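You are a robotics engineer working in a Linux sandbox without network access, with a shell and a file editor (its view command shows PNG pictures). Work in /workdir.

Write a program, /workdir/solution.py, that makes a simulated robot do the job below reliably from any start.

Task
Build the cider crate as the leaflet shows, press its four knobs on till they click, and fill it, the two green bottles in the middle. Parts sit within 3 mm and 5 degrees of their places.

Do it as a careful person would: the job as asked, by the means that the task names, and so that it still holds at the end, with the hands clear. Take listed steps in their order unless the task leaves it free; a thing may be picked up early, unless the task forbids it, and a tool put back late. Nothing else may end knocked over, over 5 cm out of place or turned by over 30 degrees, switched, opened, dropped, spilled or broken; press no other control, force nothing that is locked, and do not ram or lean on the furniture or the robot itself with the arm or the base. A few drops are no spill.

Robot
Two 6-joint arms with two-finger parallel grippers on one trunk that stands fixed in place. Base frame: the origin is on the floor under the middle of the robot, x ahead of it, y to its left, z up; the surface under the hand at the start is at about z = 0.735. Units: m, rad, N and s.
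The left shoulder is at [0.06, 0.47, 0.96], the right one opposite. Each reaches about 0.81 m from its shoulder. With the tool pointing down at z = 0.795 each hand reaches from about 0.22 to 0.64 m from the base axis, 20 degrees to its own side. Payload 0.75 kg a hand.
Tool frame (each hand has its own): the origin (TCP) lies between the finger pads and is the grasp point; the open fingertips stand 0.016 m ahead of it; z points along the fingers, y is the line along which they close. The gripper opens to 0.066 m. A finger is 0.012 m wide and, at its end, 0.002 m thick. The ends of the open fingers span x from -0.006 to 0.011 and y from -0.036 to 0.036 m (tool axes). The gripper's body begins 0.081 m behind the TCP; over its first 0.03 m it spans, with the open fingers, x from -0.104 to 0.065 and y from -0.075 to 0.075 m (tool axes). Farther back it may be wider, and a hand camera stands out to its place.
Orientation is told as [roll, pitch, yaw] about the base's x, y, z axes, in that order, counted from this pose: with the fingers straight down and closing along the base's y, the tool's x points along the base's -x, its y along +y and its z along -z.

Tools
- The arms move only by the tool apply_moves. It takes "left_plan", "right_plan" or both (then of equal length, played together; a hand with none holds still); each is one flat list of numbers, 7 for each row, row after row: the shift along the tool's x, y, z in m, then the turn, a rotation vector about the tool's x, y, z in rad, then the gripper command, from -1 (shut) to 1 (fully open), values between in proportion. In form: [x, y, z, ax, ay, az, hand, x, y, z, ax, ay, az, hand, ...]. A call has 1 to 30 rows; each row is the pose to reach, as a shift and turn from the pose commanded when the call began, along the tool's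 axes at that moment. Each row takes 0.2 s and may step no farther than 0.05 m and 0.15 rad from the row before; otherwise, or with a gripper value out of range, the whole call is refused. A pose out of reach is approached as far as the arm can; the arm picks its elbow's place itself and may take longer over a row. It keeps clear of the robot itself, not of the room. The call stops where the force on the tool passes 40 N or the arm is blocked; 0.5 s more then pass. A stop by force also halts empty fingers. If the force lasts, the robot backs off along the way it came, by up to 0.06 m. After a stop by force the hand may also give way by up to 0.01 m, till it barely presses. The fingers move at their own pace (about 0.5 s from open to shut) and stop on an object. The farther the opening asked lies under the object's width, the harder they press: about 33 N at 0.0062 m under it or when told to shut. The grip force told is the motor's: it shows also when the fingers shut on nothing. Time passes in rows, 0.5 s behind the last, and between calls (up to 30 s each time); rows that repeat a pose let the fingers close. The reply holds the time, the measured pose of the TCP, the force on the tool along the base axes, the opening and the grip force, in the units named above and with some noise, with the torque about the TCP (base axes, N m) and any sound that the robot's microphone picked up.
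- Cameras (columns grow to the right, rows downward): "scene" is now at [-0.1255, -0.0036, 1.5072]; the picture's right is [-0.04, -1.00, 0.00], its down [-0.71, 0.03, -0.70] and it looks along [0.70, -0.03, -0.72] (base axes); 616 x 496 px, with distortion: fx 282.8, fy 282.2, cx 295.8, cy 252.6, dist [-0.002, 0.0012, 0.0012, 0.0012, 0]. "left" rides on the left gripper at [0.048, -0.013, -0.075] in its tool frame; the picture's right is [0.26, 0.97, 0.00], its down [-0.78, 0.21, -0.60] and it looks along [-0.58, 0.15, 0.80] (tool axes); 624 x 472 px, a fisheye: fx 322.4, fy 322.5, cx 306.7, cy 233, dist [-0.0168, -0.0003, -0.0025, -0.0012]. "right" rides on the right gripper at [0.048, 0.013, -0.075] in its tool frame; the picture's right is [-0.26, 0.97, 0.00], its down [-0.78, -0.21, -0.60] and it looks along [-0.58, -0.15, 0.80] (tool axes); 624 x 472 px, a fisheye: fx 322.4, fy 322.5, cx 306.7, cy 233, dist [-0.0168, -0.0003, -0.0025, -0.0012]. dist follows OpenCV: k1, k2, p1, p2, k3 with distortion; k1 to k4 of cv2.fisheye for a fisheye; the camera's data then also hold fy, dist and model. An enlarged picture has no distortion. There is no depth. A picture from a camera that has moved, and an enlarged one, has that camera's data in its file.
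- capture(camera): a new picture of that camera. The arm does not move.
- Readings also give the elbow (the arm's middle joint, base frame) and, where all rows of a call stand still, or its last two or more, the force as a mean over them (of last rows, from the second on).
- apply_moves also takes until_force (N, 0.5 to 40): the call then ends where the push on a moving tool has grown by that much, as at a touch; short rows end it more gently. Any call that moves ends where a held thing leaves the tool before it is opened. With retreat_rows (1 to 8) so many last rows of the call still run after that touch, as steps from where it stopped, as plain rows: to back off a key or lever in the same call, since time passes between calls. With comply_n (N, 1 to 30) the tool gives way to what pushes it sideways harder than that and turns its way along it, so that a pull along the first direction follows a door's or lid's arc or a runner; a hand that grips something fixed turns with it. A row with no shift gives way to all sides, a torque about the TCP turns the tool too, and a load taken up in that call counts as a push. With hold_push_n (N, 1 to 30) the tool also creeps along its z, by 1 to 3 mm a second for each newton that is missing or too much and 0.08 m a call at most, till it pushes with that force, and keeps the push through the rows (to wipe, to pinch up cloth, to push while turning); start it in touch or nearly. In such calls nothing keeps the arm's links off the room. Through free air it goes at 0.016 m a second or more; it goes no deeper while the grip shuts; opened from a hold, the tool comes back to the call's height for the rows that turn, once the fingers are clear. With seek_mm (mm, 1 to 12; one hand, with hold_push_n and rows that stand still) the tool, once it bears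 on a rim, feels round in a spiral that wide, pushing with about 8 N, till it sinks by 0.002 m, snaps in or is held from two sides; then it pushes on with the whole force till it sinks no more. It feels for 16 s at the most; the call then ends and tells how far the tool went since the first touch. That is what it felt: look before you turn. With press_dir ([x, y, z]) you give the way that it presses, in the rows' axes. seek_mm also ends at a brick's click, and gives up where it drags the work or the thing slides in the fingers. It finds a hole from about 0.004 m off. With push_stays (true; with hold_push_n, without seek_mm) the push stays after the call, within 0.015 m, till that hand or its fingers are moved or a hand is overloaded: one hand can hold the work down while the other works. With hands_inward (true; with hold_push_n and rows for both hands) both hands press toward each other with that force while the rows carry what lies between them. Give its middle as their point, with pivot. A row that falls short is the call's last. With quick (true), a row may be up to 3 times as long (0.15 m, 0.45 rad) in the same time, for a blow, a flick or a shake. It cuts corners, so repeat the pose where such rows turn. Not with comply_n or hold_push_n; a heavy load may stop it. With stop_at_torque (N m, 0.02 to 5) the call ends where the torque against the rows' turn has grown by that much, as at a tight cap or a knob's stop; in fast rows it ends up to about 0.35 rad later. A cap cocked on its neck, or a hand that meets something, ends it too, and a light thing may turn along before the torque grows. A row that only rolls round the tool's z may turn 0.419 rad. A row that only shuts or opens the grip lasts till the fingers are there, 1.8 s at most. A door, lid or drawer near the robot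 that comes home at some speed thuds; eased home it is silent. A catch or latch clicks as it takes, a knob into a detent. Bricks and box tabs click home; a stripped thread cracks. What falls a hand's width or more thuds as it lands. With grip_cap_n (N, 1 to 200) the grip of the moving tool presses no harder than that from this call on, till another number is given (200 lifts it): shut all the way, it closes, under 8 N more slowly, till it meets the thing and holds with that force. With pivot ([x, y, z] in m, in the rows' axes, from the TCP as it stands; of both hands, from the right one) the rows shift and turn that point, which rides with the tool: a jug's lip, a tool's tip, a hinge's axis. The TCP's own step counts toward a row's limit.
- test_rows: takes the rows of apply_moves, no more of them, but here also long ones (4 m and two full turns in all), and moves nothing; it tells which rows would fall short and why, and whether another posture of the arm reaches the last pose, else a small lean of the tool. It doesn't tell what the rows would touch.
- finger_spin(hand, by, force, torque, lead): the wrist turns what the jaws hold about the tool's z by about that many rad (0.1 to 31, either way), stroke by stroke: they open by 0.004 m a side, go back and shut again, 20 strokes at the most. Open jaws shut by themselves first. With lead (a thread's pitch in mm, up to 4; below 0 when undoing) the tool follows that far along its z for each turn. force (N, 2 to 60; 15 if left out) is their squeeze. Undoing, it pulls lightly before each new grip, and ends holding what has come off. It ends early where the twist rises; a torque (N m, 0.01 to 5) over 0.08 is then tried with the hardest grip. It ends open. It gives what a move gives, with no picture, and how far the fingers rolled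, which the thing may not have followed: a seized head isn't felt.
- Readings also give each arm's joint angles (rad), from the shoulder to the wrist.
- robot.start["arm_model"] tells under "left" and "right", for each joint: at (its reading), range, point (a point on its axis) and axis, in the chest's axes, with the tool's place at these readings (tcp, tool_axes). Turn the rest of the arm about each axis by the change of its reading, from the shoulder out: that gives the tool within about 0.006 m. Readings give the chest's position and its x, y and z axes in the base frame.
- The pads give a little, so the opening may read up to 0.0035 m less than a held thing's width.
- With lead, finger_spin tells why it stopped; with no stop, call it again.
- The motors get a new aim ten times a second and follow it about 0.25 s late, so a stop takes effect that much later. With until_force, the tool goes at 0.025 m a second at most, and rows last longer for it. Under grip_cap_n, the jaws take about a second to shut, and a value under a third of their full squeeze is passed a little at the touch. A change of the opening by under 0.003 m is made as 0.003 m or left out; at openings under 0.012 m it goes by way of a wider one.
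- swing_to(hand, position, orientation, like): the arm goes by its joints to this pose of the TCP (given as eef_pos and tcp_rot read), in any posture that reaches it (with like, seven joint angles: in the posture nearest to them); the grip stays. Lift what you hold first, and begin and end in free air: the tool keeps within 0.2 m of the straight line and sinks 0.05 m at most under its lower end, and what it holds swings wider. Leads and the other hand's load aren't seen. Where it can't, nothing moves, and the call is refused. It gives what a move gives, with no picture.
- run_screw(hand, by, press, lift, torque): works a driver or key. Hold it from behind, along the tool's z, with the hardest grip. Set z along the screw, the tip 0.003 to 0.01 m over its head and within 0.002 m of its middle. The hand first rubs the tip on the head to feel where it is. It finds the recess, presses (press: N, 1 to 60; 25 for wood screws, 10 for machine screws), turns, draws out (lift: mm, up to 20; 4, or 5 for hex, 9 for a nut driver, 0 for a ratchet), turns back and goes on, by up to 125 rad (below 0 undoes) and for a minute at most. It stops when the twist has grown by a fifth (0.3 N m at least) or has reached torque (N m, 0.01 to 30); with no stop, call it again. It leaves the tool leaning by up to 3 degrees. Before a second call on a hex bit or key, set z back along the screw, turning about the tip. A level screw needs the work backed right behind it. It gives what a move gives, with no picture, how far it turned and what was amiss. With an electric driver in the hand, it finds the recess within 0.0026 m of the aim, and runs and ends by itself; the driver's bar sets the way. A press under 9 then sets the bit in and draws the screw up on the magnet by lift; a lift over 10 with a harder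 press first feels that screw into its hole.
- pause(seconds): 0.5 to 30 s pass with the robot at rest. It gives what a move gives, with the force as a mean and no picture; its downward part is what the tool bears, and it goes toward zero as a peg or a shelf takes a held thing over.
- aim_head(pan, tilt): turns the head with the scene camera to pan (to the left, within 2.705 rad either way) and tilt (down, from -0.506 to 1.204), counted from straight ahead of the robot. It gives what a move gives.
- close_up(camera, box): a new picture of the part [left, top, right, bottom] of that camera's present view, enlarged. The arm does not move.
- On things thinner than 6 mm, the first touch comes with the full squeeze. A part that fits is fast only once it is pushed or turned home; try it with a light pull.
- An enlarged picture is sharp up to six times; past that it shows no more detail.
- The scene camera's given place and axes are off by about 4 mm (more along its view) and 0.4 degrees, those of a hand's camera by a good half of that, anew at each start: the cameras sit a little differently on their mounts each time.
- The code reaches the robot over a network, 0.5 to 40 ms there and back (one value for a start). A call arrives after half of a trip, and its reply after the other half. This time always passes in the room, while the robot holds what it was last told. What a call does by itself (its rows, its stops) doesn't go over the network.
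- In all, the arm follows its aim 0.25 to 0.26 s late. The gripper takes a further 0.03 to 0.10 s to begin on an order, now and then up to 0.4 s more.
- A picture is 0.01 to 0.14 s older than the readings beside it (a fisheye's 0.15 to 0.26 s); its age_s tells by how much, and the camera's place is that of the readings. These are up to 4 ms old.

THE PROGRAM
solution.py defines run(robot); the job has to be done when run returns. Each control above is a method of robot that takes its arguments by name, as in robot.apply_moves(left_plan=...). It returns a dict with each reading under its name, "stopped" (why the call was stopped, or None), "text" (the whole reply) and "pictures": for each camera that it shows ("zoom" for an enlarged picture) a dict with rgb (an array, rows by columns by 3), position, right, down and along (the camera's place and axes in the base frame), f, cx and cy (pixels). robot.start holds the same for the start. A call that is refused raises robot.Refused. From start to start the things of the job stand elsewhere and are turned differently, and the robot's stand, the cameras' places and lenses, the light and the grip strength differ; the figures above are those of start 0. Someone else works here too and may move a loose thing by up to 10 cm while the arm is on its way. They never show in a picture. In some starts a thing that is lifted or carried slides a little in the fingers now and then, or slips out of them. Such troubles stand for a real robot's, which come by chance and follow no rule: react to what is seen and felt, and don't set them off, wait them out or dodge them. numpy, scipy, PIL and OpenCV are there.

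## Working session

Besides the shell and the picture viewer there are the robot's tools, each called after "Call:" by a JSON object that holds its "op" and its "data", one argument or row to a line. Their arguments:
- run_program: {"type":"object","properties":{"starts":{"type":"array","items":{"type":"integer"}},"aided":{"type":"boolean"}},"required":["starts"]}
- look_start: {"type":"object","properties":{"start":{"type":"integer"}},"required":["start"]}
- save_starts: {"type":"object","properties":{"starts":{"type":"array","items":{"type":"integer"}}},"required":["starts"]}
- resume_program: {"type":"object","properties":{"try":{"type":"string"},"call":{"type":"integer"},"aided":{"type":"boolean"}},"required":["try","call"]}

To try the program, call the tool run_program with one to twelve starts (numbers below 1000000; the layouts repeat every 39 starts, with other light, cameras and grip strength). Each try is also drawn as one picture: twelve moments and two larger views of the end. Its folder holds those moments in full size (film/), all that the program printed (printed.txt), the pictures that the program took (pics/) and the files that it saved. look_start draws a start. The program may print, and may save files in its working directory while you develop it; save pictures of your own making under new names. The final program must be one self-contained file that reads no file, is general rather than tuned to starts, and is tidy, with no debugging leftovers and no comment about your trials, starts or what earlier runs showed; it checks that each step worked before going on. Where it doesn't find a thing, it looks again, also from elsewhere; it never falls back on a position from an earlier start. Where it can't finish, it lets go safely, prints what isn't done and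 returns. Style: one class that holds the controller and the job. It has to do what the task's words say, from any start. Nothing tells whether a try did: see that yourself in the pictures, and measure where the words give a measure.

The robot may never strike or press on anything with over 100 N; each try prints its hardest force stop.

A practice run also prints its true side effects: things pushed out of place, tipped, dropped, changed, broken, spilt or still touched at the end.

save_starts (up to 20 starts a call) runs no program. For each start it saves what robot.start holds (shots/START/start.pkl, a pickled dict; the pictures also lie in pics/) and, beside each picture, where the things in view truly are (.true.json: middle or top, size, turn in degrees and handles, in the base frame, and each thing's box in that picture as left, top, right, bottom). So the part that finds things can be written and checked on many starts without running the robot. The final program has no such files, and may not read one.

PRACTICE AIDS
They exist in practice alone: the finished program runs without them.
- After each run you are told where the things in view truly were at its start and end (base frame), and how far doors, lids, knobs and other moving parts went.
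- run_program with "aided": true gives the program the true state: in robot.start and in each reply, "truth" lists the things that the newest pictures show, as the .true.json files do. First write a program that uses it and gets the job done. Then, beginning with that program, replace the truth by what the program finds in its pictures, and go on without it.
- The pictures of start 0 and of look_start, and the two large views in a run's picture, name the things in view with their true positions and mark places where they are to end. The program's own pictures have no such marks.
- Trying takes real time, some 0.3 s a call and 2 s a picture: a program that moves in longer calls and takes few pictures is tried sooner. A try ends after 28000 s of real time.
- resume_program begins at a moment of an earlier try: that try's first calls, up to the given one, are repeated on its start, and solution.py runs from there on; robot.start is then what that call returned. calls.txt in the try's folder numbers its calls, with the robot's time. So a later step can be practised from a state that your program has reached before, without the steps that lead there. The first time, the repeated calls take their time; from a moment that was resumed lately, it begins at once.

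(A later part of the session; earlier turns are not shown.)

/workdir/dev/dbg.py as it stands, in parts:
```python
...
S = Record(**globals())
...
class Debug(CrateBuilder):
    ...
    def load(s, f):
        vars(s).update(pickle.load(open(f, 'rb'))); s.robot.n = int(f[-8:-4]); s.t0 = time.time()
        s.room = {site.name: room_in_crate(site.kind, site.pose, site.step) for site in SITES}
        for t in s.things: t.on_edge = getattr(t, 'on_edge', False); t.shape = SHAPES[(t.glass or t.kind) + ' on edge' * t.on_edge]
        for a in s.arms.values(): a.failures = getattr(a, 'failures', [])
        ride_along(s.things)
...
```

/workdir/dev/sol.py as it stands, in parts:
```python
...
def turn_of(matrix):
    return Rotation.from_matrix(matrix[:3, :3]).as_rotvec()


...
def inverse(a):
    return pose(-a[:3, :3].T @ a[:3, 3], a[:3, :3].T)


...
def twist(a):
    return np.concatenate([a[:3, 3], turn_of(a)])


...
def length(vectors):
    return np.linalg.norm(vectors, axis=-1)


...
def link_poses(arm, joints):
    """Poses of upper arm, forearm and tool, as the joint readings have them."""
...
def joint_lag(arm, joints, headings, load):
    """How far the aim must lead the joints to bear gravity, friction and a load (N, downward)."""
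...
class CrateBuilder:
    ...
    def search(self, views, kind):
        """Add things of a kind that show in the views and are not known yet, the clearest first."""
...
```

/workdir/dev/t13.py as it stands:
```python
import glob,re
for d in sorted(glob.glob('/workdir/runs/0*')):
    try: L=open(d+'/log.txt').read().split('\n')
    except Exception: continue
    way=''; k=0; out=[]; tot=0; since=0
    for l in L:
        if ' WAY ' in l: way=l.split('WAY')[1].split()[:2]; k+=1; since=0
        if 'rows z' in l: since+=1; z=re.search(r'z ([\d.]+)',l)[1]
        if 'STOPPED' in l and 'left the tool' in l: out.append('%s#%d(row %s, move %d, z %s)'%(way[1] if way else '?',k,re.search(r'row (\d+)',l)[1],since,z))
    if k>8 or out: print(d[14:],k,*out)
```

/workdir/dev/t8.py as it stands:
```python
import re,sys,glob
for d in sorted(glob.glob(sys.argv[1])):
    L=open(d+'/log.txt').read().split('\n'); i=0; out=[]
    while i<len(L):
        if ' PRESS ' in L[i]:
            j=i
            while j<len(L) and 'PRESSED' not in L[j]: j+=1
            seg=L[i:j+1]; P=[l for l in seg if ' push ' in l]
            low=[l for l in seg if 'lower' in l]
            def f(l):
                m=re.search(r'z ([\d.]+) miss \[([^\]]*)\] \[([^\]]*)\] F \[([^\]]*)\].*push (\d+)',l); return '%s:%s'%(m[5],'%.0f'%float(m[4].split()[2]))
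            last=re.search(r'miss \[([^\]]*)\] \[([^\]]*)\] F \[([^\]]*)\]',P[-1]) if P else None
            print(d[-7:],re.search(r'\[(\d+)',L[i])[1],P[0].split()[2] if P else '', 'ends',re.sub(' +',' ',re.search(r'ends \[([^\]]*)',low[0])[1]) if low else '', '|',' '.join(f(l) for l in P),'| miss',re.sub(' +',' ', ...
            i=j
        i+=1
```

View /workdir/v/a.jpg

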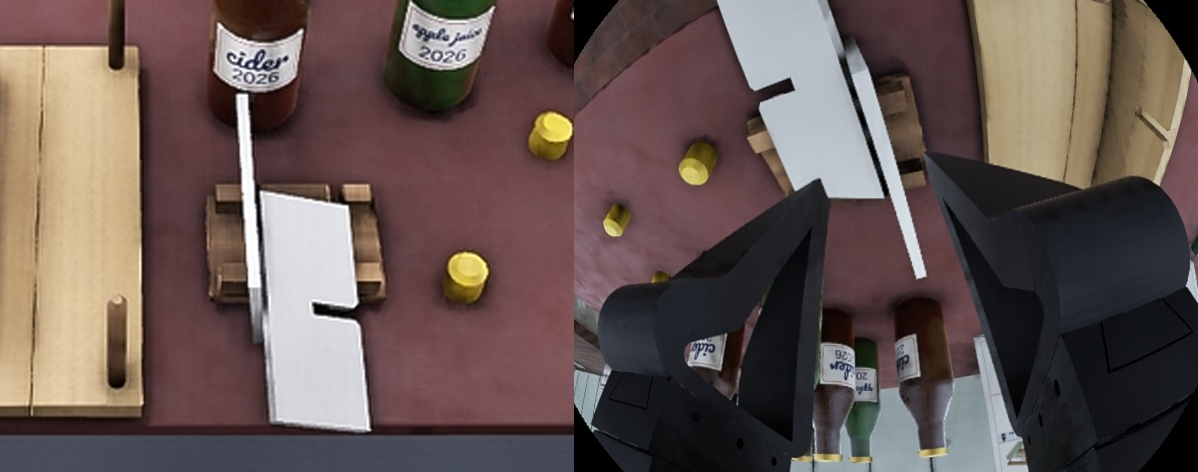

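```bash
cd /workdir; python dev/t13.py | awk 'NF>2' | cut -c1-200
```

```text
017_start0 9 short#9(row 5, move 5, z 20.0)
028_start76 25 long#17(row 4, move 7, z 45.4)
036_start100 30 bottle#22(row 6, move 5, z 157.5)
036_start111 21 bottle#20(row 6, move 5, z 176.9)
036_start115 29 long#15(row 7, move 5, z 46.2)
036_start80 28 short#12(row 4, move 5, z 44.3) short#15(row 5, move 6, z 49.0)
036_start88 29 divider#7(row 5, move 6, z 91.4) short#9(row 4, move 6, z 45.2)
037_start111 29 bottle#24(row 9, move 5, z 175.4) bottle#27(row 6, move 4, z 162.4)
037_start117 30 short#9(row 6, move 5, z 21.7) bottle#26(row 6, move 4, z 163.5)
037_start120 27 short#8(row 6, move 4, z 18.1) bottle#26(row 6, move 4, z 162.3)
037_start123 28 short#4(row 6, move 5, z 21.7)
037_start126 33 short#12(row 6, move 7, z 21.6) bottle#27(row 9, move 4, z 161.6)
037_start128 28 short#10(row 6, move 5, z 47.4) bottle#26(row 6, move 4, z 162.4)
037_start131 28 short#6(row 6, move 5, z 19.9) short#12(row 6, move 5, z 20.6)
038_start132 31 long#13(row 5, move 5, z 46.1) long#14(row 6, move 5, z 19.2)
038_start133 27 bottle#21(row 6, move 5, z 162.0)
038_start141 29 short#10(row 6, move 4, z 20.4) bottle#24(row 4, move 5, z 185.1)
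038_start142 28 short#11(row 6, move 4, z 20.8)
038_start146 27 bottle#20(row 6, move 5, z 175.6) bottle#26(row 9, move 5, z 182.6)
038_start147 10 crate#4(row 14, move 5, z 81.0) divider#6(row 11, move 6, z 91.5)
```

```bash
cd /workdir; dev/lg 038_start146 676 713 "^\[[0-9]* [0-9]*s\] *\(crate\|bottle\)" | cut -c1-125 | grep -v "lower\|look"; echo; dev/lg 038_start143 755 785 "xx" | cut -c1-125 | grep -v "look"
```

```text
[676 1042s] r 1 rows z 244.0 miss [0.9 -0.2 -1.2] [-1.3 0. -2.8] F [-4.6 -12. -6.4] open 26.7
[677 1044s] r 1 rows z 242.4 miss [0.1 0.1 0.1] [-0.5 -0.7 -2.7] F [-1.2 -2.6 -1.6] open 26.7
[678 1045s] r 1 rows z 230.5 miss [-0.2 0.5 -0.5] [2.9 -3.3 -2.7] F [2.8 4.2 -1.] open 26.7
[679 1046s] r 1 rows z 223.4 miss [-0.1 0.7 2.3] [-1.6 -2.9 -1.4] F [0.4 3. -0.5] open 26.7
[680 1047s] r 1 rows z 211.2 miss [-0.2 -0.1 -0.1] [-0.8 -0.4 -3.8] F [1.7 4. -2.] open 26.7
[681 1048s] r 1 rows z 203.5 miss [0.5 0.4 1.9] [3.4 1.6 -3.7] F [0.6 1.8 -0.4] open 26.7
[682 1049s] r 1 rows z 193.4 miss [1.2 0.7 1.9] [6.5 -0.9 -6.6] F [0.5 0.4 0.5] open 26.7
[683 1050s] r 1 rows z 187.6 miss [0.9 -0.2 2.1] [3.8 -2.4 -3.3] F [0.7 1.1 0.7] open 26.7
[684 1052s] r 1 rows z 179.8 miss [1.3 -0.6 -0.7] [1.1 -2.8 -7.2] F [0.2 1.7 0.2] open 26.7
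[685 1053s] r 1 rows z 177.1 miss [1.3 -0.6 -2.6] [-4.4 -3.8 0.1] F [-2.2 -3.9 -1.3] open 26.7
[686 1054s] r 1 rows z 175.2 miss [-2.5 -2.3 -5.1] [-7.7 11.8 3.] F [-4.4 -9. -3.5] open 26.7
[687 1055s] r 1 rows z 180.2 miss [0.8 -0.7 -0.1] [-6.3 4.9 -4.1] F [-6.9 -13.2 -4.6] open 26.7
[688 1056s] r 1 rows z 179.0 miss [0. 0.2 1.2] [2.4 1.2 0.6] F [-2.9 -4.2 -2.9] open 26.7
[689 1057s] r 1 rows z 174.3 miss [-0.7 0.2 0.6] [-0.7 -2.9 3.5] F [-5.2 -11.8 -3.4] open 26.7
[690 1058s] r 1 ROWS z 174.2 miss [-0.4 0.8 -0.1] [-0.2 -5.2 2.9] F [1. 0.6 0.2] open 26.7
[692 1061s] r 5 rows z 225.4 miss [-1.9 1.1 -2.4] [-2.3 1.5 10.] F [1.1 1.9 -6.] open 41.6
[694 1061s] crate [-0.1 0.1 -0.] [-0. -0. -0.6] sd [0.1 0.1 0.] 908/1074 0.77
[694 1061s] bottle [-1.9 1.6 0.5] [-0.5 -1.1 -1.4] sd [0.4 0.6 0.4] 70/100 0.66
[694 1061s] INSPECT bottle 0.82 [1. 2.2 0.5] [-0.1 0. -0.]
[694 1061s] STRAIGHTEN
[695 1063s] r 1 rows z 214.6 miss [0.4 1.5 5.2] [0.5 -9.5 3.8] F [7.4 13.7 -1.] open 41.6
[696 1064s] r 1 rows z 188.5 miss [1. 2.1 4.2] [8.7 -7.7 4.] F [-0.8 0. 4.] open 41.6
[697 1065s] r 1 rows z 183.7 miss [0.6 -0.9 -0.6] [-1. -1.8 -3.] F [-1.3 -1.4 2.4] open 41.6
[698 1066s] r 1 rows z 176.4 miss [-0.4 -0.6 -0.9] [3.9 8.5 -11.7] F [1.1 1.9 3.7] open 41.6
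[700 1068s] r 1 rows z 183.9 miss [0.1 -0.4 -2.7] [-0.9 0. -1.] F [8. 14.7 -10.2] open 26.7
[701 1069s] r 1 rows z 184.0 miss [1. 0.2 2.] [0.2 -3.2 -1.9] F [7.4 14. -6.8] open 26.7
[702 1070s] r 1 rows z 178.3 miss [-1.3 0. -0.9] [-3.1 1.2 6.1] F [7.2 16.2 -7.] open 26.7
[703 1072s] r 1 rows z 178.3 miss [0. 0.3 -0.5] [7.4 -3. -0.8] F [7.5 15.9 -7.] open 26.7
[704 1073s] r 1 rows z 178.0 miss [-0.6 0. -0.4] [-0.7 3.3 2.2] F [5.7 11.4 -9.] open 26.7
[705 1074s] r 1 rows z 178.3 miss [-0.6 -0.1 0.] [1.4 2.3 3.2] F [5.8 10.3 -9.3] open 26.7
[706 1075s] r 1 rows z 178.2 miss [-0.3 -0.3 -0.2] [-6.5 2.3 5.2] F [2.3 2.9 -10.] open 26.7
[707 1076s] r 1 rows z 178.4 miss [1. 1. 2.9] [2.2 -3.6 -0.4] F [5.4 13.2 -8.3] open 26.7
[708 1077s] r 1 ROWS z 177.5 miss [0.9 -2. -0.9] [-2.8 -2.1 -11.] F [4.4 6.2 -6.6] open 26.7
[710 1080s] r 5 rows z 228.9 miss [-1.5 -1.9 -3.] [-7.4 5.8 -2.] F [0.4 1.5 -6.6] open 41.6
[712 1080s] crate [-0. -0. -0.] [-0. -0. -0.3] sd [0.1 0.1 0.] 910/1107 0.73
[712 1080s] bottle [3.2 -2.1 0.5] [-0.4 0.2 -0.7] sd [0.4 0.5 0.4] 80/110 0.66
[712 1080s] INSPECT bottle 1.27 [-1.2 -3.6 0.5] [0. 0. -0.]
[712 1080s] STRAIGHTEN
[713 1082s] r 1 rows z 212.1 miss [0.7 0.8 2.8] [5. 1.7 -5.5] F [-5.7 -10.5 -0.8] open 41.6

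[756 1077s] r 29 rows z 264.6 miss [-1.4 2. 0.4] [3.3 -0.5 -0.7] F [-7.8 -14.8 -5.5] open 25.9
[758 1077s] crate [-0.1 -0.1 0.] [-0. -0. -0.6] sd [0.1 0.1 0.] 737/894 0.78
[758 1077s] bottle [-0.6 -0.2 -1.2] [-3.8 3.3 -1.9] sd [0.6 0.3 0.4] 78/135 0.56
[759 1079s] r 1 rows z 257.0 miss [-0.8 1.4 2.7] [5.7 -7.5 3.6] F [-5. -8.5 -3.9] open 25.9
[760 1080s] r 1 rows z 253.3 miss [-0.3 -0.4 -1.1] [-6.1 4.8 -0.8] F [-8.6 -14.4 -5.6] open 25.9
[761 1081s] r 1 rows z 250.7 miss [-0.7 -0.8 0.2] [-5.3 2.3 -0.3] F [-8.3 -14.8 -5.7] open 25.9
[762 1082s] r 1 rows z 249.1 miss [-0.5 0.2 -1.4] [-4.6 -2. 7.5] F [-8.1 -13.2 -4.5] open 25.9
[763 1083s] r 1 rows z 249.4 miss [1.1 0.2 -0.4] [-0.3 -1.1 -3.5] F [-8.3 -14.2 -5.3] open 25.9
[764 1084s] r 1 rows z 250.2 miss [0.4 0.5 0.7] [4.9 1.1 0.1] F [-5.6 -7.7 -4.2] open 25.9
[765 1085s] r 1 rows z 250.1 miss [0.8 0.3 0.7] [4.8 -3.4 1.8] F [-4. -5.1 -3.1] open 25.9
[766 1086s] r 1 rows z 248.0 miss [2.4 -1.3 0.6] [-2.8 -3.6 -4.3] F [-4.2 -8.9 -4.3] open 25.9
[767 1088s] r 1 rows z 249.4 miss [0.3 1.1 4.9] [11.6 -5.3 -3.4] F [-0.9 -1.8 -0.7] open 25.9
[768 1089s] r 1 rows z 242.7 miss [-0.5 0.3 1.3] [4. 3.4 -1.7] F [-1.5 -3.9 -1.8] open 25.9
[769 1090s] r 1 rows z 232.2 miss [0.3 0.2 1.4] [-1.6 -3.9 2.8] F [0.9 1.5 0.9] open 25.9
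[770 1091s] r 1 rows z 222.7 miss [1.4 0.8 1.5] [1.2 1.5 0.4] F [0.5 0.4 0.7] open 25.9
[771 1092s] r 1 rows z 214.8 miss [1.9 1.5 3.6] [7.1 2.1 -0.4] F [-0.5 -1.3 -0.1] open 25.9
[772 1093s] r 1 rows z 206.1 miss [2. 1.8 4.9] [7.4 0.5 -0.6] F [0.7 0.6 1.1] open 25.9
[773 1094s] r 1 rows z 196.0 miss [1.1 1.3 4.8] [8.1 0.6 -0.4] F [-0.2 -0.9 -0.5] open 25.9
[774 1096s] r 1 rows z 188.4 miss [1.3 1.4 3.2] [9.6 0. -1.] F [0.8 1.2 0.3] open 25.9
[775 1097s] r 1 rows z 181.8 miss [1.6 1. 1.6] [1.6 0.2 -3.8] F [1. 0.9 0.] open 25.9
[776 1098s] r 1 rows z 178.0 miss [0.1 -1. -2.2] [-2.6 -6.7 -0.5] F [-1.7 -3.3 -1.1] open 25.9
[777 1099s] r 1 rows z 179.0 miss [0.3 0.5 1.8] [5.7 1.4 0.7] F [1.5 0.8 -0.8] open 25.9
[778 1100s] r 1 rows z 175.9 miss [0.2 -1.2 -1.3] [-5.2 1. -3.6] F [-1.1 -4.7 -0.6] open 25.9
[779 1101s] r 1 rows z 176.5 miss [-0.3 0. -0.5] [-2.1 -0.3 -0.3] F [1.1 -0.6 -1.4] open 25.9
[780 1102s] r 1 rows z 174.9 miss [-0.3 -0.2 1.7] [1.7 -2.5 -0.2] F [-1.8 -3.4 1.7] open 25.9
[780 1102s] lower 22 calls, ends [0.1 0. 0.7] [2. -2.7 -0.6]
[781 1103s] r 1 ROWS z 174.9 miss [1.3 0.2 -0.1] [5.5 3.7 -5.4] F [1.7 2.1 2.6] open 25.9
[783 1107s] r 5 rows z 225.4 miss [-2.5 -1.7 -3.9] [-7.1 2.7 3.] F [1.4 3.7 -6.3] open 42.0
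[785 1107s] crate [0.1 0.1 0.] [-0. -0. 0.] sd [0.1 0.1 0.] 724/886 0.78
[785 1107s] bottle [3.2 0.4 -0.1] [0.5 1.2 0.7] sd [0.6 0.4 0.3] 67/101 0.61
[785 1107s] INSPECT bottle 1.04 [3.1 -0.5 -0.1] [0. 0.1 0.]
[785 1107s] STRAIGHTEN
```

```bash
cd /workdir; cat > /tmp/a.py <<'E'
import sys,pickle,numpy as np
sys.path[:0]=['/workdir/dev']; from sol import *
np.set_printoptions(precision=1,suppress=True,linewidth=200)
def moves(d):
    f=open(d+'/moves.pkl','rb'); out=[]
    while True:
        try: out.append(pickle.load(f))
        except EOFError: return out
M=[m for m in moves('runs/038_start146') if 676<=m['n']<=691 or 700<=m['n']<=708]
q0=M[0]['q']
for m in M: print(m['n'],len(m['aims']),'q',' '.join('%6.1f'%x for x in 1e3*(m['q']-q0)),' aim-q',' '.join('%5.1f'%x for x in 1e3*(m['aims'][-1]-m['q'])), ' aim',' '.join('%6.1f'%x for x in 1e3*(m['aims'][-1]-q0)))
E
python /tmp/a.py; cat dev/plot.py | head -20
```

```text
676 3 q    0.0    0.0    0.0    0.0    0.0    0.0  aim-q   4.6 -16.8 -15.2  -3.8  -7.1   3.9  aim    4.6  -16.8  -15.2   -3.8   -7.1    3.9
677 3 q    1.8    3.4   -1.1   -1.8   -0.1    2.7  aim-q   3.7 -16.9 -14.1  -2.3  -8.1  -0.0  aim    5.4  -13.5  -15.2   -4.1   -8.2    2.6
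678 3 q    3.2    3.1   44.6   -7.3  -57.5    9.0  aim-q   1.7 -16.6 -19.1   3.7  -0.6  -7.4  aim    4.9  -13.4   25.5   -3.5  -58.1    1.6
679 3 q    3.3    3.2   70.6   -9.4  -87.9    8.9  aim-q  -4.5 -16.7 -10.3   6.6 -12.3  -6.4  aim   -1.2  -13.4   60.3   -2.8 -100.1    2.4
680 3 q    2.1    3.0  117.1  -10.1 -142.9   13.0  aim-q  -5.5 -16.4 -11.8   5.8 -11.5  -8.9  aim   -3.4  -13.4  105.3   -4.3 -154.4    4.1
681 3 q    0.0    3.7  147.9   -4.5 -186.8    9.4  aim-q  -4.9 -15.4  -7.2  -1.5 -14.5  -3.6  aim   -4.9  -11.6  140.7   -6.0 -201.3    5.9
682 3 q   -0.1   16.1  163.9  -11.2 -218.8   17.8  aim-q  -4.4 -15.1  -6.8   5.6 -11.9  -9.6  aim   -4.5    1.0  157.1   -5.6 -230.7    8.2
683 3 q   -0.4   20.6  176.1  -12.1 -233.9   14.5  aim-q  -3.6 -11.7 -10.4   3.0 -10.9  -4.8  aim   -4.0    8.8  165.7   -9.1 -244.8    9.7
684 3 q   -0.1   31.0  185.1  -21.6 -250.9   25.5  aim-q  -3.2 -12.8 -12.8  11.4  -5.9 -14.5  aim   -3.3   18.2  172.2  -10.2 -256.8   11.0
685 3 q   -0.5   35.3  185.9  -18.5 -252.9   14.7  aim-q  -2.1 -17.1 -13.3  17.0  -3.6 -14.5  aim   -2.6   18.3  172.7   -1.5 -256.5    0.2
686 3 q   -0.1   36.0  183.9    5.1 -235.4   -0.5  aim-q  -1.6 -17.1 -22.9   1.1   1.2  -2.5  aim   -1.6   18.9  160.9    6.2 -234.2   -3.1
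687 3 q   -0.8   38.2  163.7   -9.8 -221.0   13.9  aim-q  -0.2 -19.2 -14.1   3.8 -11.6  -5.3  aim   -1.0   19.0  149.6   -6.0 -232.6    8.6
688 3 q   -0.1   42.5  162.7   -4.3 -228.6    7.1  aim-q   3.4 -17.4 -14.1  -1.3  -9.3  -1.3  aim    3.4   25.1  148.6   -5.6 -237.9    5.8
689 3 q    2.2   50.3  163.9  -12.1 -233.8   10.4  aim-q   1.8 -16.0 -15.3   1.5  -8.8  -2.0  aim    4.0   34.3  148.5  -10.5 -242.5    8.4
690 3 q    4.4   51.2  163.9  -18.9 -236.9   13.0  aim-q   1.1 -13.1  -7.2   6.9  -1.4  -6.1  aim    5.5   38.1  156.7  -12.0 -238.3    6.9
691 1 q    3.8   51.5  163.1  -14.4 -232.2   11.2  aim-q   1.7 -13.4  -6.4   2.4  -6.0  -4.3  aim    5.5   38.1  156.7  -12.0 -238.3    6.9
700 4 q   -2.7   17.5  198.5    5.2 -259.4    1.8  aim-q  -2.6 -49.9 -10.6   5.7  -0.7  -7.6  aim   -5.2  -32.5  187.9   10.8 -260.1   -5.8
701 3 q   -2.9   16.5  202.8    0.5 -268.8    5.0  aim-q  -2.3 -48.5  -5.0  11.7 -12.7 -12.3  aim   -5.2  -32.0  197.7   12.2 -281.5   -7.3
702 3 q   -1.8   16.8  222.9   12.7 -289.7   -9.8  aim-q  -3.2 -48.9  -6.8   4.3 -13.8  -1.4  aim   -5.0  -32.1  216.1   17.0 -303.5  -11.1
703 3 q   -2.4   16.0  229.6    5.0 -307.1    3.2  aim-q  -3.3 -48.0 -13.3   8.5   0.3  -8.1  aim   -5.7  -32.0  216.3   13.6 -306.8   -4.9
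704 3 q   -3.0   14.9  229.5   13.4 -299.1   -6.2  aim-q  -2.9 -48.5 -12.1   0.3  -1.1   3.9  aim   -5.9  -33.6  217.3   13.7 -300.2   -2.3
705 3 q   -3.4   13.7  231.6   15.4 -302.0   -8.9  aim-q  -2.1 -47.2 -14.3  -8.8  -1.4   5.4  aim   -5.5  -33.5  217.3    6.7 -303.5   -3.5
706 3 q   -3.5   14.7  227.4   12.5 -293.2  -10.6  aim-q  -1.4 -48.4  -9.7 -14.4 -11.4  15.9  aim   -4.9  -33.7  217.6   -1.9 -304.6    5.3
707 3 q   -2.8   13.9  234.6    1.4 -313.1    3.6  aim-q  -1.6 -47.4  -2.9  -9.3 -14.4  11.5  aim   -4.4  -33.5  231.7   -7.9 -327.6   15.2
708 3 q   -2.5   11.8  240.9  -21.1 -315.3   30.6  aim-q  -1.8 -33.5  -9.7   9.7  -2.8 -12.8  aim   -4.3  -21.8  231.2  -11.5 -318.1   17.7
import numpy as np, cv2
def plot(panels,out,W=1300,H=170):
    im=np.full((H*len(panels),W,3),255,np.uint8)
    for k,curves in enumerate(panels):
        lo=min(np.min(c) for c in curves); hi=max(np.max(c) for c in curves)+1e-9
        Y=lambda v:int(k*H+H-8-(v-lo)/(hi-lo)*(H-16))
        for g in np.arange(np.ceil(lo/10)*10,hi,10): cv2.line(im,(0,Y(g)),(W,Y(g)),(225,225,225)); cv2.putText(im,'%d'%g,(0,Y(g)),0,.35,(0,0,0))
        for c,col in zip(curves,[(0,0,0),(0,0,255),(255,0,0)]):
            p=np.array([(30+int(i*(W-40)/len(c)),Y(v)) for i,v in enumerate(c)]); cv2.polylines(im,[p],False,col,1,cv2.LINE_AA)
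            for x in p: cv2.circle(im,tuple(map(int,x)),2,col,-1)
    cv2.imwrite(out,im)
```

```bash
cd /workdir; cat > /tmp/a.py <<'E'
import sys,pickle,glob,numpy as np
sys.path[:0]=['/workdir/dev']; from sol import *
np.set_printoptions(precision=1,suppress=True,linewidth=200)
def moves(d):
    f=open(d+'/moves.pkl','rb'); out=[]
    while True:
        try: out.append(pickle.load(f))
        except EOFError: return out
D=[];P=[]
arm=Record(shoulder=np.array([0.06,0.47,0.96]))
for d in glob.glob('runs/038_*'):
    M=moves(d)
    for a,b in zip(M,M[1:]):
        if a['arm']==b['arm'] and b['n']==a['n']+1 and len(b['aims'])==1 and abs(a['aims'][-1]-b['aims'][-1]).max()<1e-6 and b['opening']>a['opening']:
            D.append(b['q']-a['q']); A,B=link_poses(arm,a['q'])[2],link_poses(arm,b['q'])[2]; P.append((*(B-A)[:3,3],*turn_of(B@inverse(A))))
D=1e3*np.array(D);P=1e3*np.array(P); print(len(D),1.48*np.median(abs(D),0),1.48*np.median(abs(P),0))
s=pickle.load(open('shots/0/start.pkl','rb')); print({k:s[k] for k in s if k.startswith('left')})
E
python /tmp/a.py
```

```text
317 [0.5 0.8 1.4 2.2 2.  2.7] [0.4 0.4 0.4 2.2 2.4 1.5]
{'left_eef_pos': [0.3428, 0.0809, 1.0255], 'left_tcp_rot': [0.012, 0.011, -0.005], 'left_contact_force': [-1.0, 0.7, -0.7], 'left_torque': [0.0, -0.01, -0.01], 'left_opening': 0.0659, 'left_gripper_force': 0.0, 'left_joint angles': [0.942, 0.456, 0.0, 1.044, 0.002, 1.66, 0.937], 'left_elbow': [0.1692, 0.3201, 1.203]}
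```

```bash
cd /workdir; OMP_NUM_THREADS=1 python dev/t18.py 'runs/038_*' >/dev/null 2>&1; cat > /tmp/a.py <<'E'
import sys,numpy as np
sys.path[:0]=['/workdir/dev']; from sol import *
np.set_printoptions(precision=2,suppress=True,linewidth=200)
R=np.load('/tmp/t18.npy'); arm=Record(shoulder=np.array([0.06,0.47,0.96]))
H=R[:,3:9]; lev=R[:,9:15]; y=R[:,15:21]; q=R[:,21:27]; L=R[:,2]
k=L<.5; res=1e3*(y-joint_lag(arm,q,H,0.0))
for lo,hi in ((0,.4),(.4,.6),(.6,.9),(.9,1.3),(1.3,2.2)):
    m=k&(q[:,4]>lo)&(q[:,4]<hi); print(lo,hi,m.sum(),res[m].std(0),'corr35 %.2f corr24 %.2f corr12 %.2f'%(np.corrcoef(res[m,3],res[m,5])[0,1],np.corrcoef(res[m,2],res[m,4])[0,1],np.corrcoef(res[m,1],res[m,2])[0,1]))
P=link_poses(arm,q)[2]; Q=link_poses(arm,q+res/1e3)[2]
E=1e3*np.array([twist(inverse(a)@b) for a,b in zip(P,Q)]); print(E[k].std(0)); print(np.corrcoef(E[k].T))
E
python /tmp/a.py
```

```text
0 0.4 6 [ 2.21  2.13  6.43  9.92  4.81 10.67] corr35 -0.98 corr24 -0.18 corr12 -0.71
0.4 0.6 90 [2.59 4.41 7.42 5.91 4.95 6.92] corr35 -0.91 corr24 -0.29 corr12 -0.39
0.6 0.9 375 [2.33 5.41 6.68 4.27 4.32 5.8 ] corr35 -0.83 corr24 -0.37 corr12 -0.45
0.9 1.3 530 [2.21 6.55 6.59 2.65 4.68 4.  ] corr35 -0.65 corr24 -0.69 corr12 -0.56
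1.3 2.2 321 [5.16 8.11 7.46 2.27 4.82 5.6 ] corr35 -0.28 corr24 -0.40 corr12 -0.63
[2.01 1.81 2.56 5.18 6.08 3.32]
[[ 1.   -0.06  0.48  0.13  0.67 -0.09]
 [-0.06  1.    0.03 -0.63 -0.01  0.04]
 [ 0.48  0.03  1.    0.18  0.68 -0.14]
 [ 0.13 -0.63  0.18  1.    0.14 -0.13]
 [ 0.67 -0.01  0.68  0.14  1.   -0.13]
 [-0.09  0.04 -0.14 -0.13 -0.13  1.  ]]
```

```bash
cd /workdir; cat > dev/t21.py <<'E'
"variogram of the lag residual over small steps"
import sys,pickle,glob,numpy as np
sys.path[:0]=['/workdir/dev']; from sol import *
np.set_printoptions(precision=2,suppress=True,linewidth=200)
def moves(d):
    f=open(d+'/moves.pkl','rb'); out=[]
    while True:
        try: out.append(pickle.load(f))
        except EOFError: return out
arm=Record(shoulder=np.array([0.06,0.47,0.96])); S=[]
for d in sorted(glob.glob('runs/038_*')):
    M=moves(d); seq=[]
    for m in M:
        if seq and (m['arm']!=seq[-1]['arm'] or m['load']!=seq[-1]['load'] or len(m['aims'])>3 or len(m['aims'])<3 or m['stopped']):
            if len(seq)>3: S.append(seq)
            seq=[]
        if len(m['aims'])==3 and not m['stopped']: seq.append(m)
pickle.dump(S,open('/tmp/t21.pkl','wb'))
V={k:[] for k in range(1,7)}; B=[]
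for seq in S:
    q=np.array([m['q'] for m in seq]); a=np.array([m['aims'][-1] for m in seq]); dq=np.array([m['q']-m['q0'] for m in seq])
    P=link_poses(arm,q)[2]; A=link_poses(arm,a-joint_lag(arm,q,0,seq[0]['load']))[2]
    r=1e3*np.array([twist(inverse(p)@x) for p,x in zip(P,A)])
    for k in V: V[k]+=list(r[k:]-r[:-k])
    for i in range(1,len(seq)): B.append((1e3*length((A[i]-A[i-1])[:3,3]),*(r[i]-r[i-1])))
for k in V: print(k,len(V[k]),np.std(V[k],0))
B=np.array(B)
for lo,hi in ((0,1),(1,2),(2,4),(4,8),(8,14),(14,40)):
    m=(B[:,0]>=lo)&(B[:,0]<hi); print(lo,hi,m.sum(),B[m,1:].std(0))
E
OMP_NUM_THREADS=1 python dev/t21.py
```

```text
1 3654 [1.42 1.12 1.7  4.41 4.76 3.62]
2 3250 [2.01 1.62 2.52 6.08 6.75 4.69]
3 2846 [2.36 1.9  3.09 6.86 7.78 5.08]
4 2442 [2.55 2.06 3.48 7.35 8.31 5.13]
5 2113 [2.68 2.14 3.66 7.33 8.61 5.05]
6 1824 [2.7  2.16 3.7  6.98 8.63 5.03]
0 1 155 [0.62 0.65 0.65 3.42 3.47 3.26]
1 2 343 [0.88 0.8  0.83 3.6  3.65 3.48]
2 4 1064 [1.06 0.96 1.11 3.87 3.98 3.51]
4 8 950 [1.32 1.29 1.6  4.7  4.46 3.93]
8 14 1035 [1.47 1.15 1.92 4.62 4.91 3.48]
14 40 106 [ 3.76  1.94  4.41  7.41 10.63  3.98]
```

```bash
cd /workdir; n=$(grep "does not click" runs/038_start132/log.txt | head -1 | sed 's/\[\([0-9]*\).*/\1/'); dev/lg 038_start132 $((n-19)) $((n+1)) | cut -c1-135; python dev/t8.py 2>/dev/null | tail -12 | cut -c1-150; grep -n "def body_of" -A5 src/p1_geometry.py
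```

```text
[610 993s] r 1 rows z 119.6 miss [0.7 0.1 -1.3] [-0.7 -3.2 -2.8] F [-9.8 -9.8 1.1] open 20.8
[611 994s] r 1 rows z 117.8 miss [0.8 -0.3 -0.] [-5.8 0.8 2.3] F [-11.2 -12.4 0.4] open 20.8
[612 995s] r 1 rows z 109.9 miss [1.7 1.6 2.4] [7.2 -1.4 2.2] F [2.9 2.3 4.8] open 20.8
[612 995s] lower 8 calls, ends [1.8 1.8 1.2] [4.7 0.9 -6.5]
[613 996s] r 1 ROWS z 109.0 miss [0.5 -0.1 -0.9] [-6.5 1.1 -0.2] F [-11.3 -11. 2.6] open 20.8
[615 999s] r 5 rows z 154.2 miss [-0.1 -1. -3.4] [-5.6 6.3 0.9] F [-0.1 1.5 -6.1] open 35.8
[615 999s] PLACED knob True
[615 999s] PRESS (5, 0.11, -0.076)
[616 1001s] r 3 rows z 152.4 miss [1.8 0.4 3.7] [6. -12.5 -1.2] F [1.3 1.6 4.3] open 35.8
[618 1001s] look r hand [-0.3 0.2 0.] [0.2 0.4 -1.4] 21/34 0.58 all 2325/2661
[618 1001s] crate [0.4 0.7 -0.] [0. -0. 7.6] sd [0.1 0. 0.] 1197/1375 0.84
[619 1003s] r 1 rows z 140.1 miss [-0.8 -1.2 -3.6] [-6.4 8.5 -0.9] F [-4.8 -4.2 2.2] open 0.0
[620 1004s] r 1 rows z 137.0 miss [1. 0.6 -0.8] [0.5 0.5 1.9] F [2. 3.2 3.5] open 0.0
[621 1005s] r 1 rows z 134.8 miss [1.5 0.7 2.1] [3.9 -3.7 2.] F [3.5 3. 3.4] open 0.0
[622 1006s] r 1 rows z 131.0 miss [-0.6 -0.5 -1.7] [0.4 2.6 -3.5] F [0.6 0.7 1.5] open 0.0
[623 1007s] r 1 rows z 129.5 miss [0. 0.5 2.8] [2.5 -1. -3.5] F [2.1 1.2 3.9] open 0.0
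[623 1007s] lower 5 calls, ends [0. 0.5 2.8] [2.5 -1. -3.5]
[624 1009s] r 1 ROWS z 127.4 miss [-1.7 -1.1 -2.1] [-7.3 9.2 -3.6] F [-5.7 -6.6 8.1] open 0.0 push 8
[625 1010s] r 1 ROWS z 127.2 miss [-1.7 -0.9 -2.3] [-7.3 9.2 -3.6] F [3.3 4.2 17.1] open 0.0 push 13
[626 1011s] r 1 ROWS z 127.1 miss [-1.7 -0.9 -2.4] [-4.8 7.9 -2.3] F [3.9 4.5 22.6] open 0.0 push 18
[627 1012s] r 1 ROWS z 127.0 miss [-1.7 -0.9 -2.5] [-4.8 7.9 -2.3] F [2.8 1.2 24.5] open 0.0 push 22
[628 1013s] r 1 ROWS z 126.9 miss [-1.7 -0.9 -2.6] [-2.9 8.5 -3.] F [8.9 7.9 30.8] open 0.0 push 26
[629 1015s] r 3 rows z 154.3 miss [-0.5 -1.5 -0.3] [-5.5 3.7 3.3] F [1. 0.3 -5.9] open 0.0
[629 1015s] PRESSED False
[629 1015s] TROUBLE RuntimeError('a knob does not click') 
248:def body_of(form, where, kind=None):
249-    """A rigid body. One with a carrier rides along with it, at its seat in the carrier's frame."""
250-    return Record(kind=kind, shape=form, pose=where, carrier=None, seat=None,
251-                  glass=None, on_edge=False, site=None, moves=0, pressed=False)
252-
253-
```

```bash
cd /workdir; python - <<'E'
import glob,re
for d in sorted(glob.glob('runs/038_*')):
    out=[];last=None
    for l in open(d+'/log.txt'):
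        if ' push ' in l: last=l
        if 'PRESSED' in l and last:
            F=[float(x) for x in re.search(r'F \[([^\]]*)',last)[1].split()]; m=[float(x) for x in re.search(r'miss \[([^\]]*)',last)[1].split()]
            out.append('%s:%.0fN,%.0fmm%s'%(last.split()[-1],F[2],(m[0]**2+m[1]**2)**.5,'' if 'True' in l else '!')); last=None
    print(d[-3:],*out)
E
```

```text
132 18:20N,1mm 26:31N,2mm! 13:18N,1mm 8:8N,1mm 13:17N,0mm
133 18:21N,1mm 8:11N,1mm 8:10N,1mm 13:13N,2mm
134 18:21N,0mm 18:22N,0mm 18:22N,0mm
136 13:12N,0mm 13:14N,2mm 22:25N,1mm 8:10N,0mm
137 8:13N,0mm 18:22N,1mm 13:16N,1mm 13:15N,1mm
138 8:12N,1mm 13:14N,1mm 18:18N,1mm 18:19N,1mm
141 13:19N,1mm 13:16N,0mm 8:11N,0mm 13:18N,1mm
142 13:17N,1mm 8:10N,1mm 18:19N,0mm 18:20N,1mm
143 8:14N,1mm 8:12N,1mm 8:15N,0mm 8:11N,0mm
145 8:11N,1mm 8:14N,1mm 8:10N,0mm 8:14N,1mm
146 8:12N,0mm 8:13N,0mm 13:16N,1mm 8:13N,1mm
147
```

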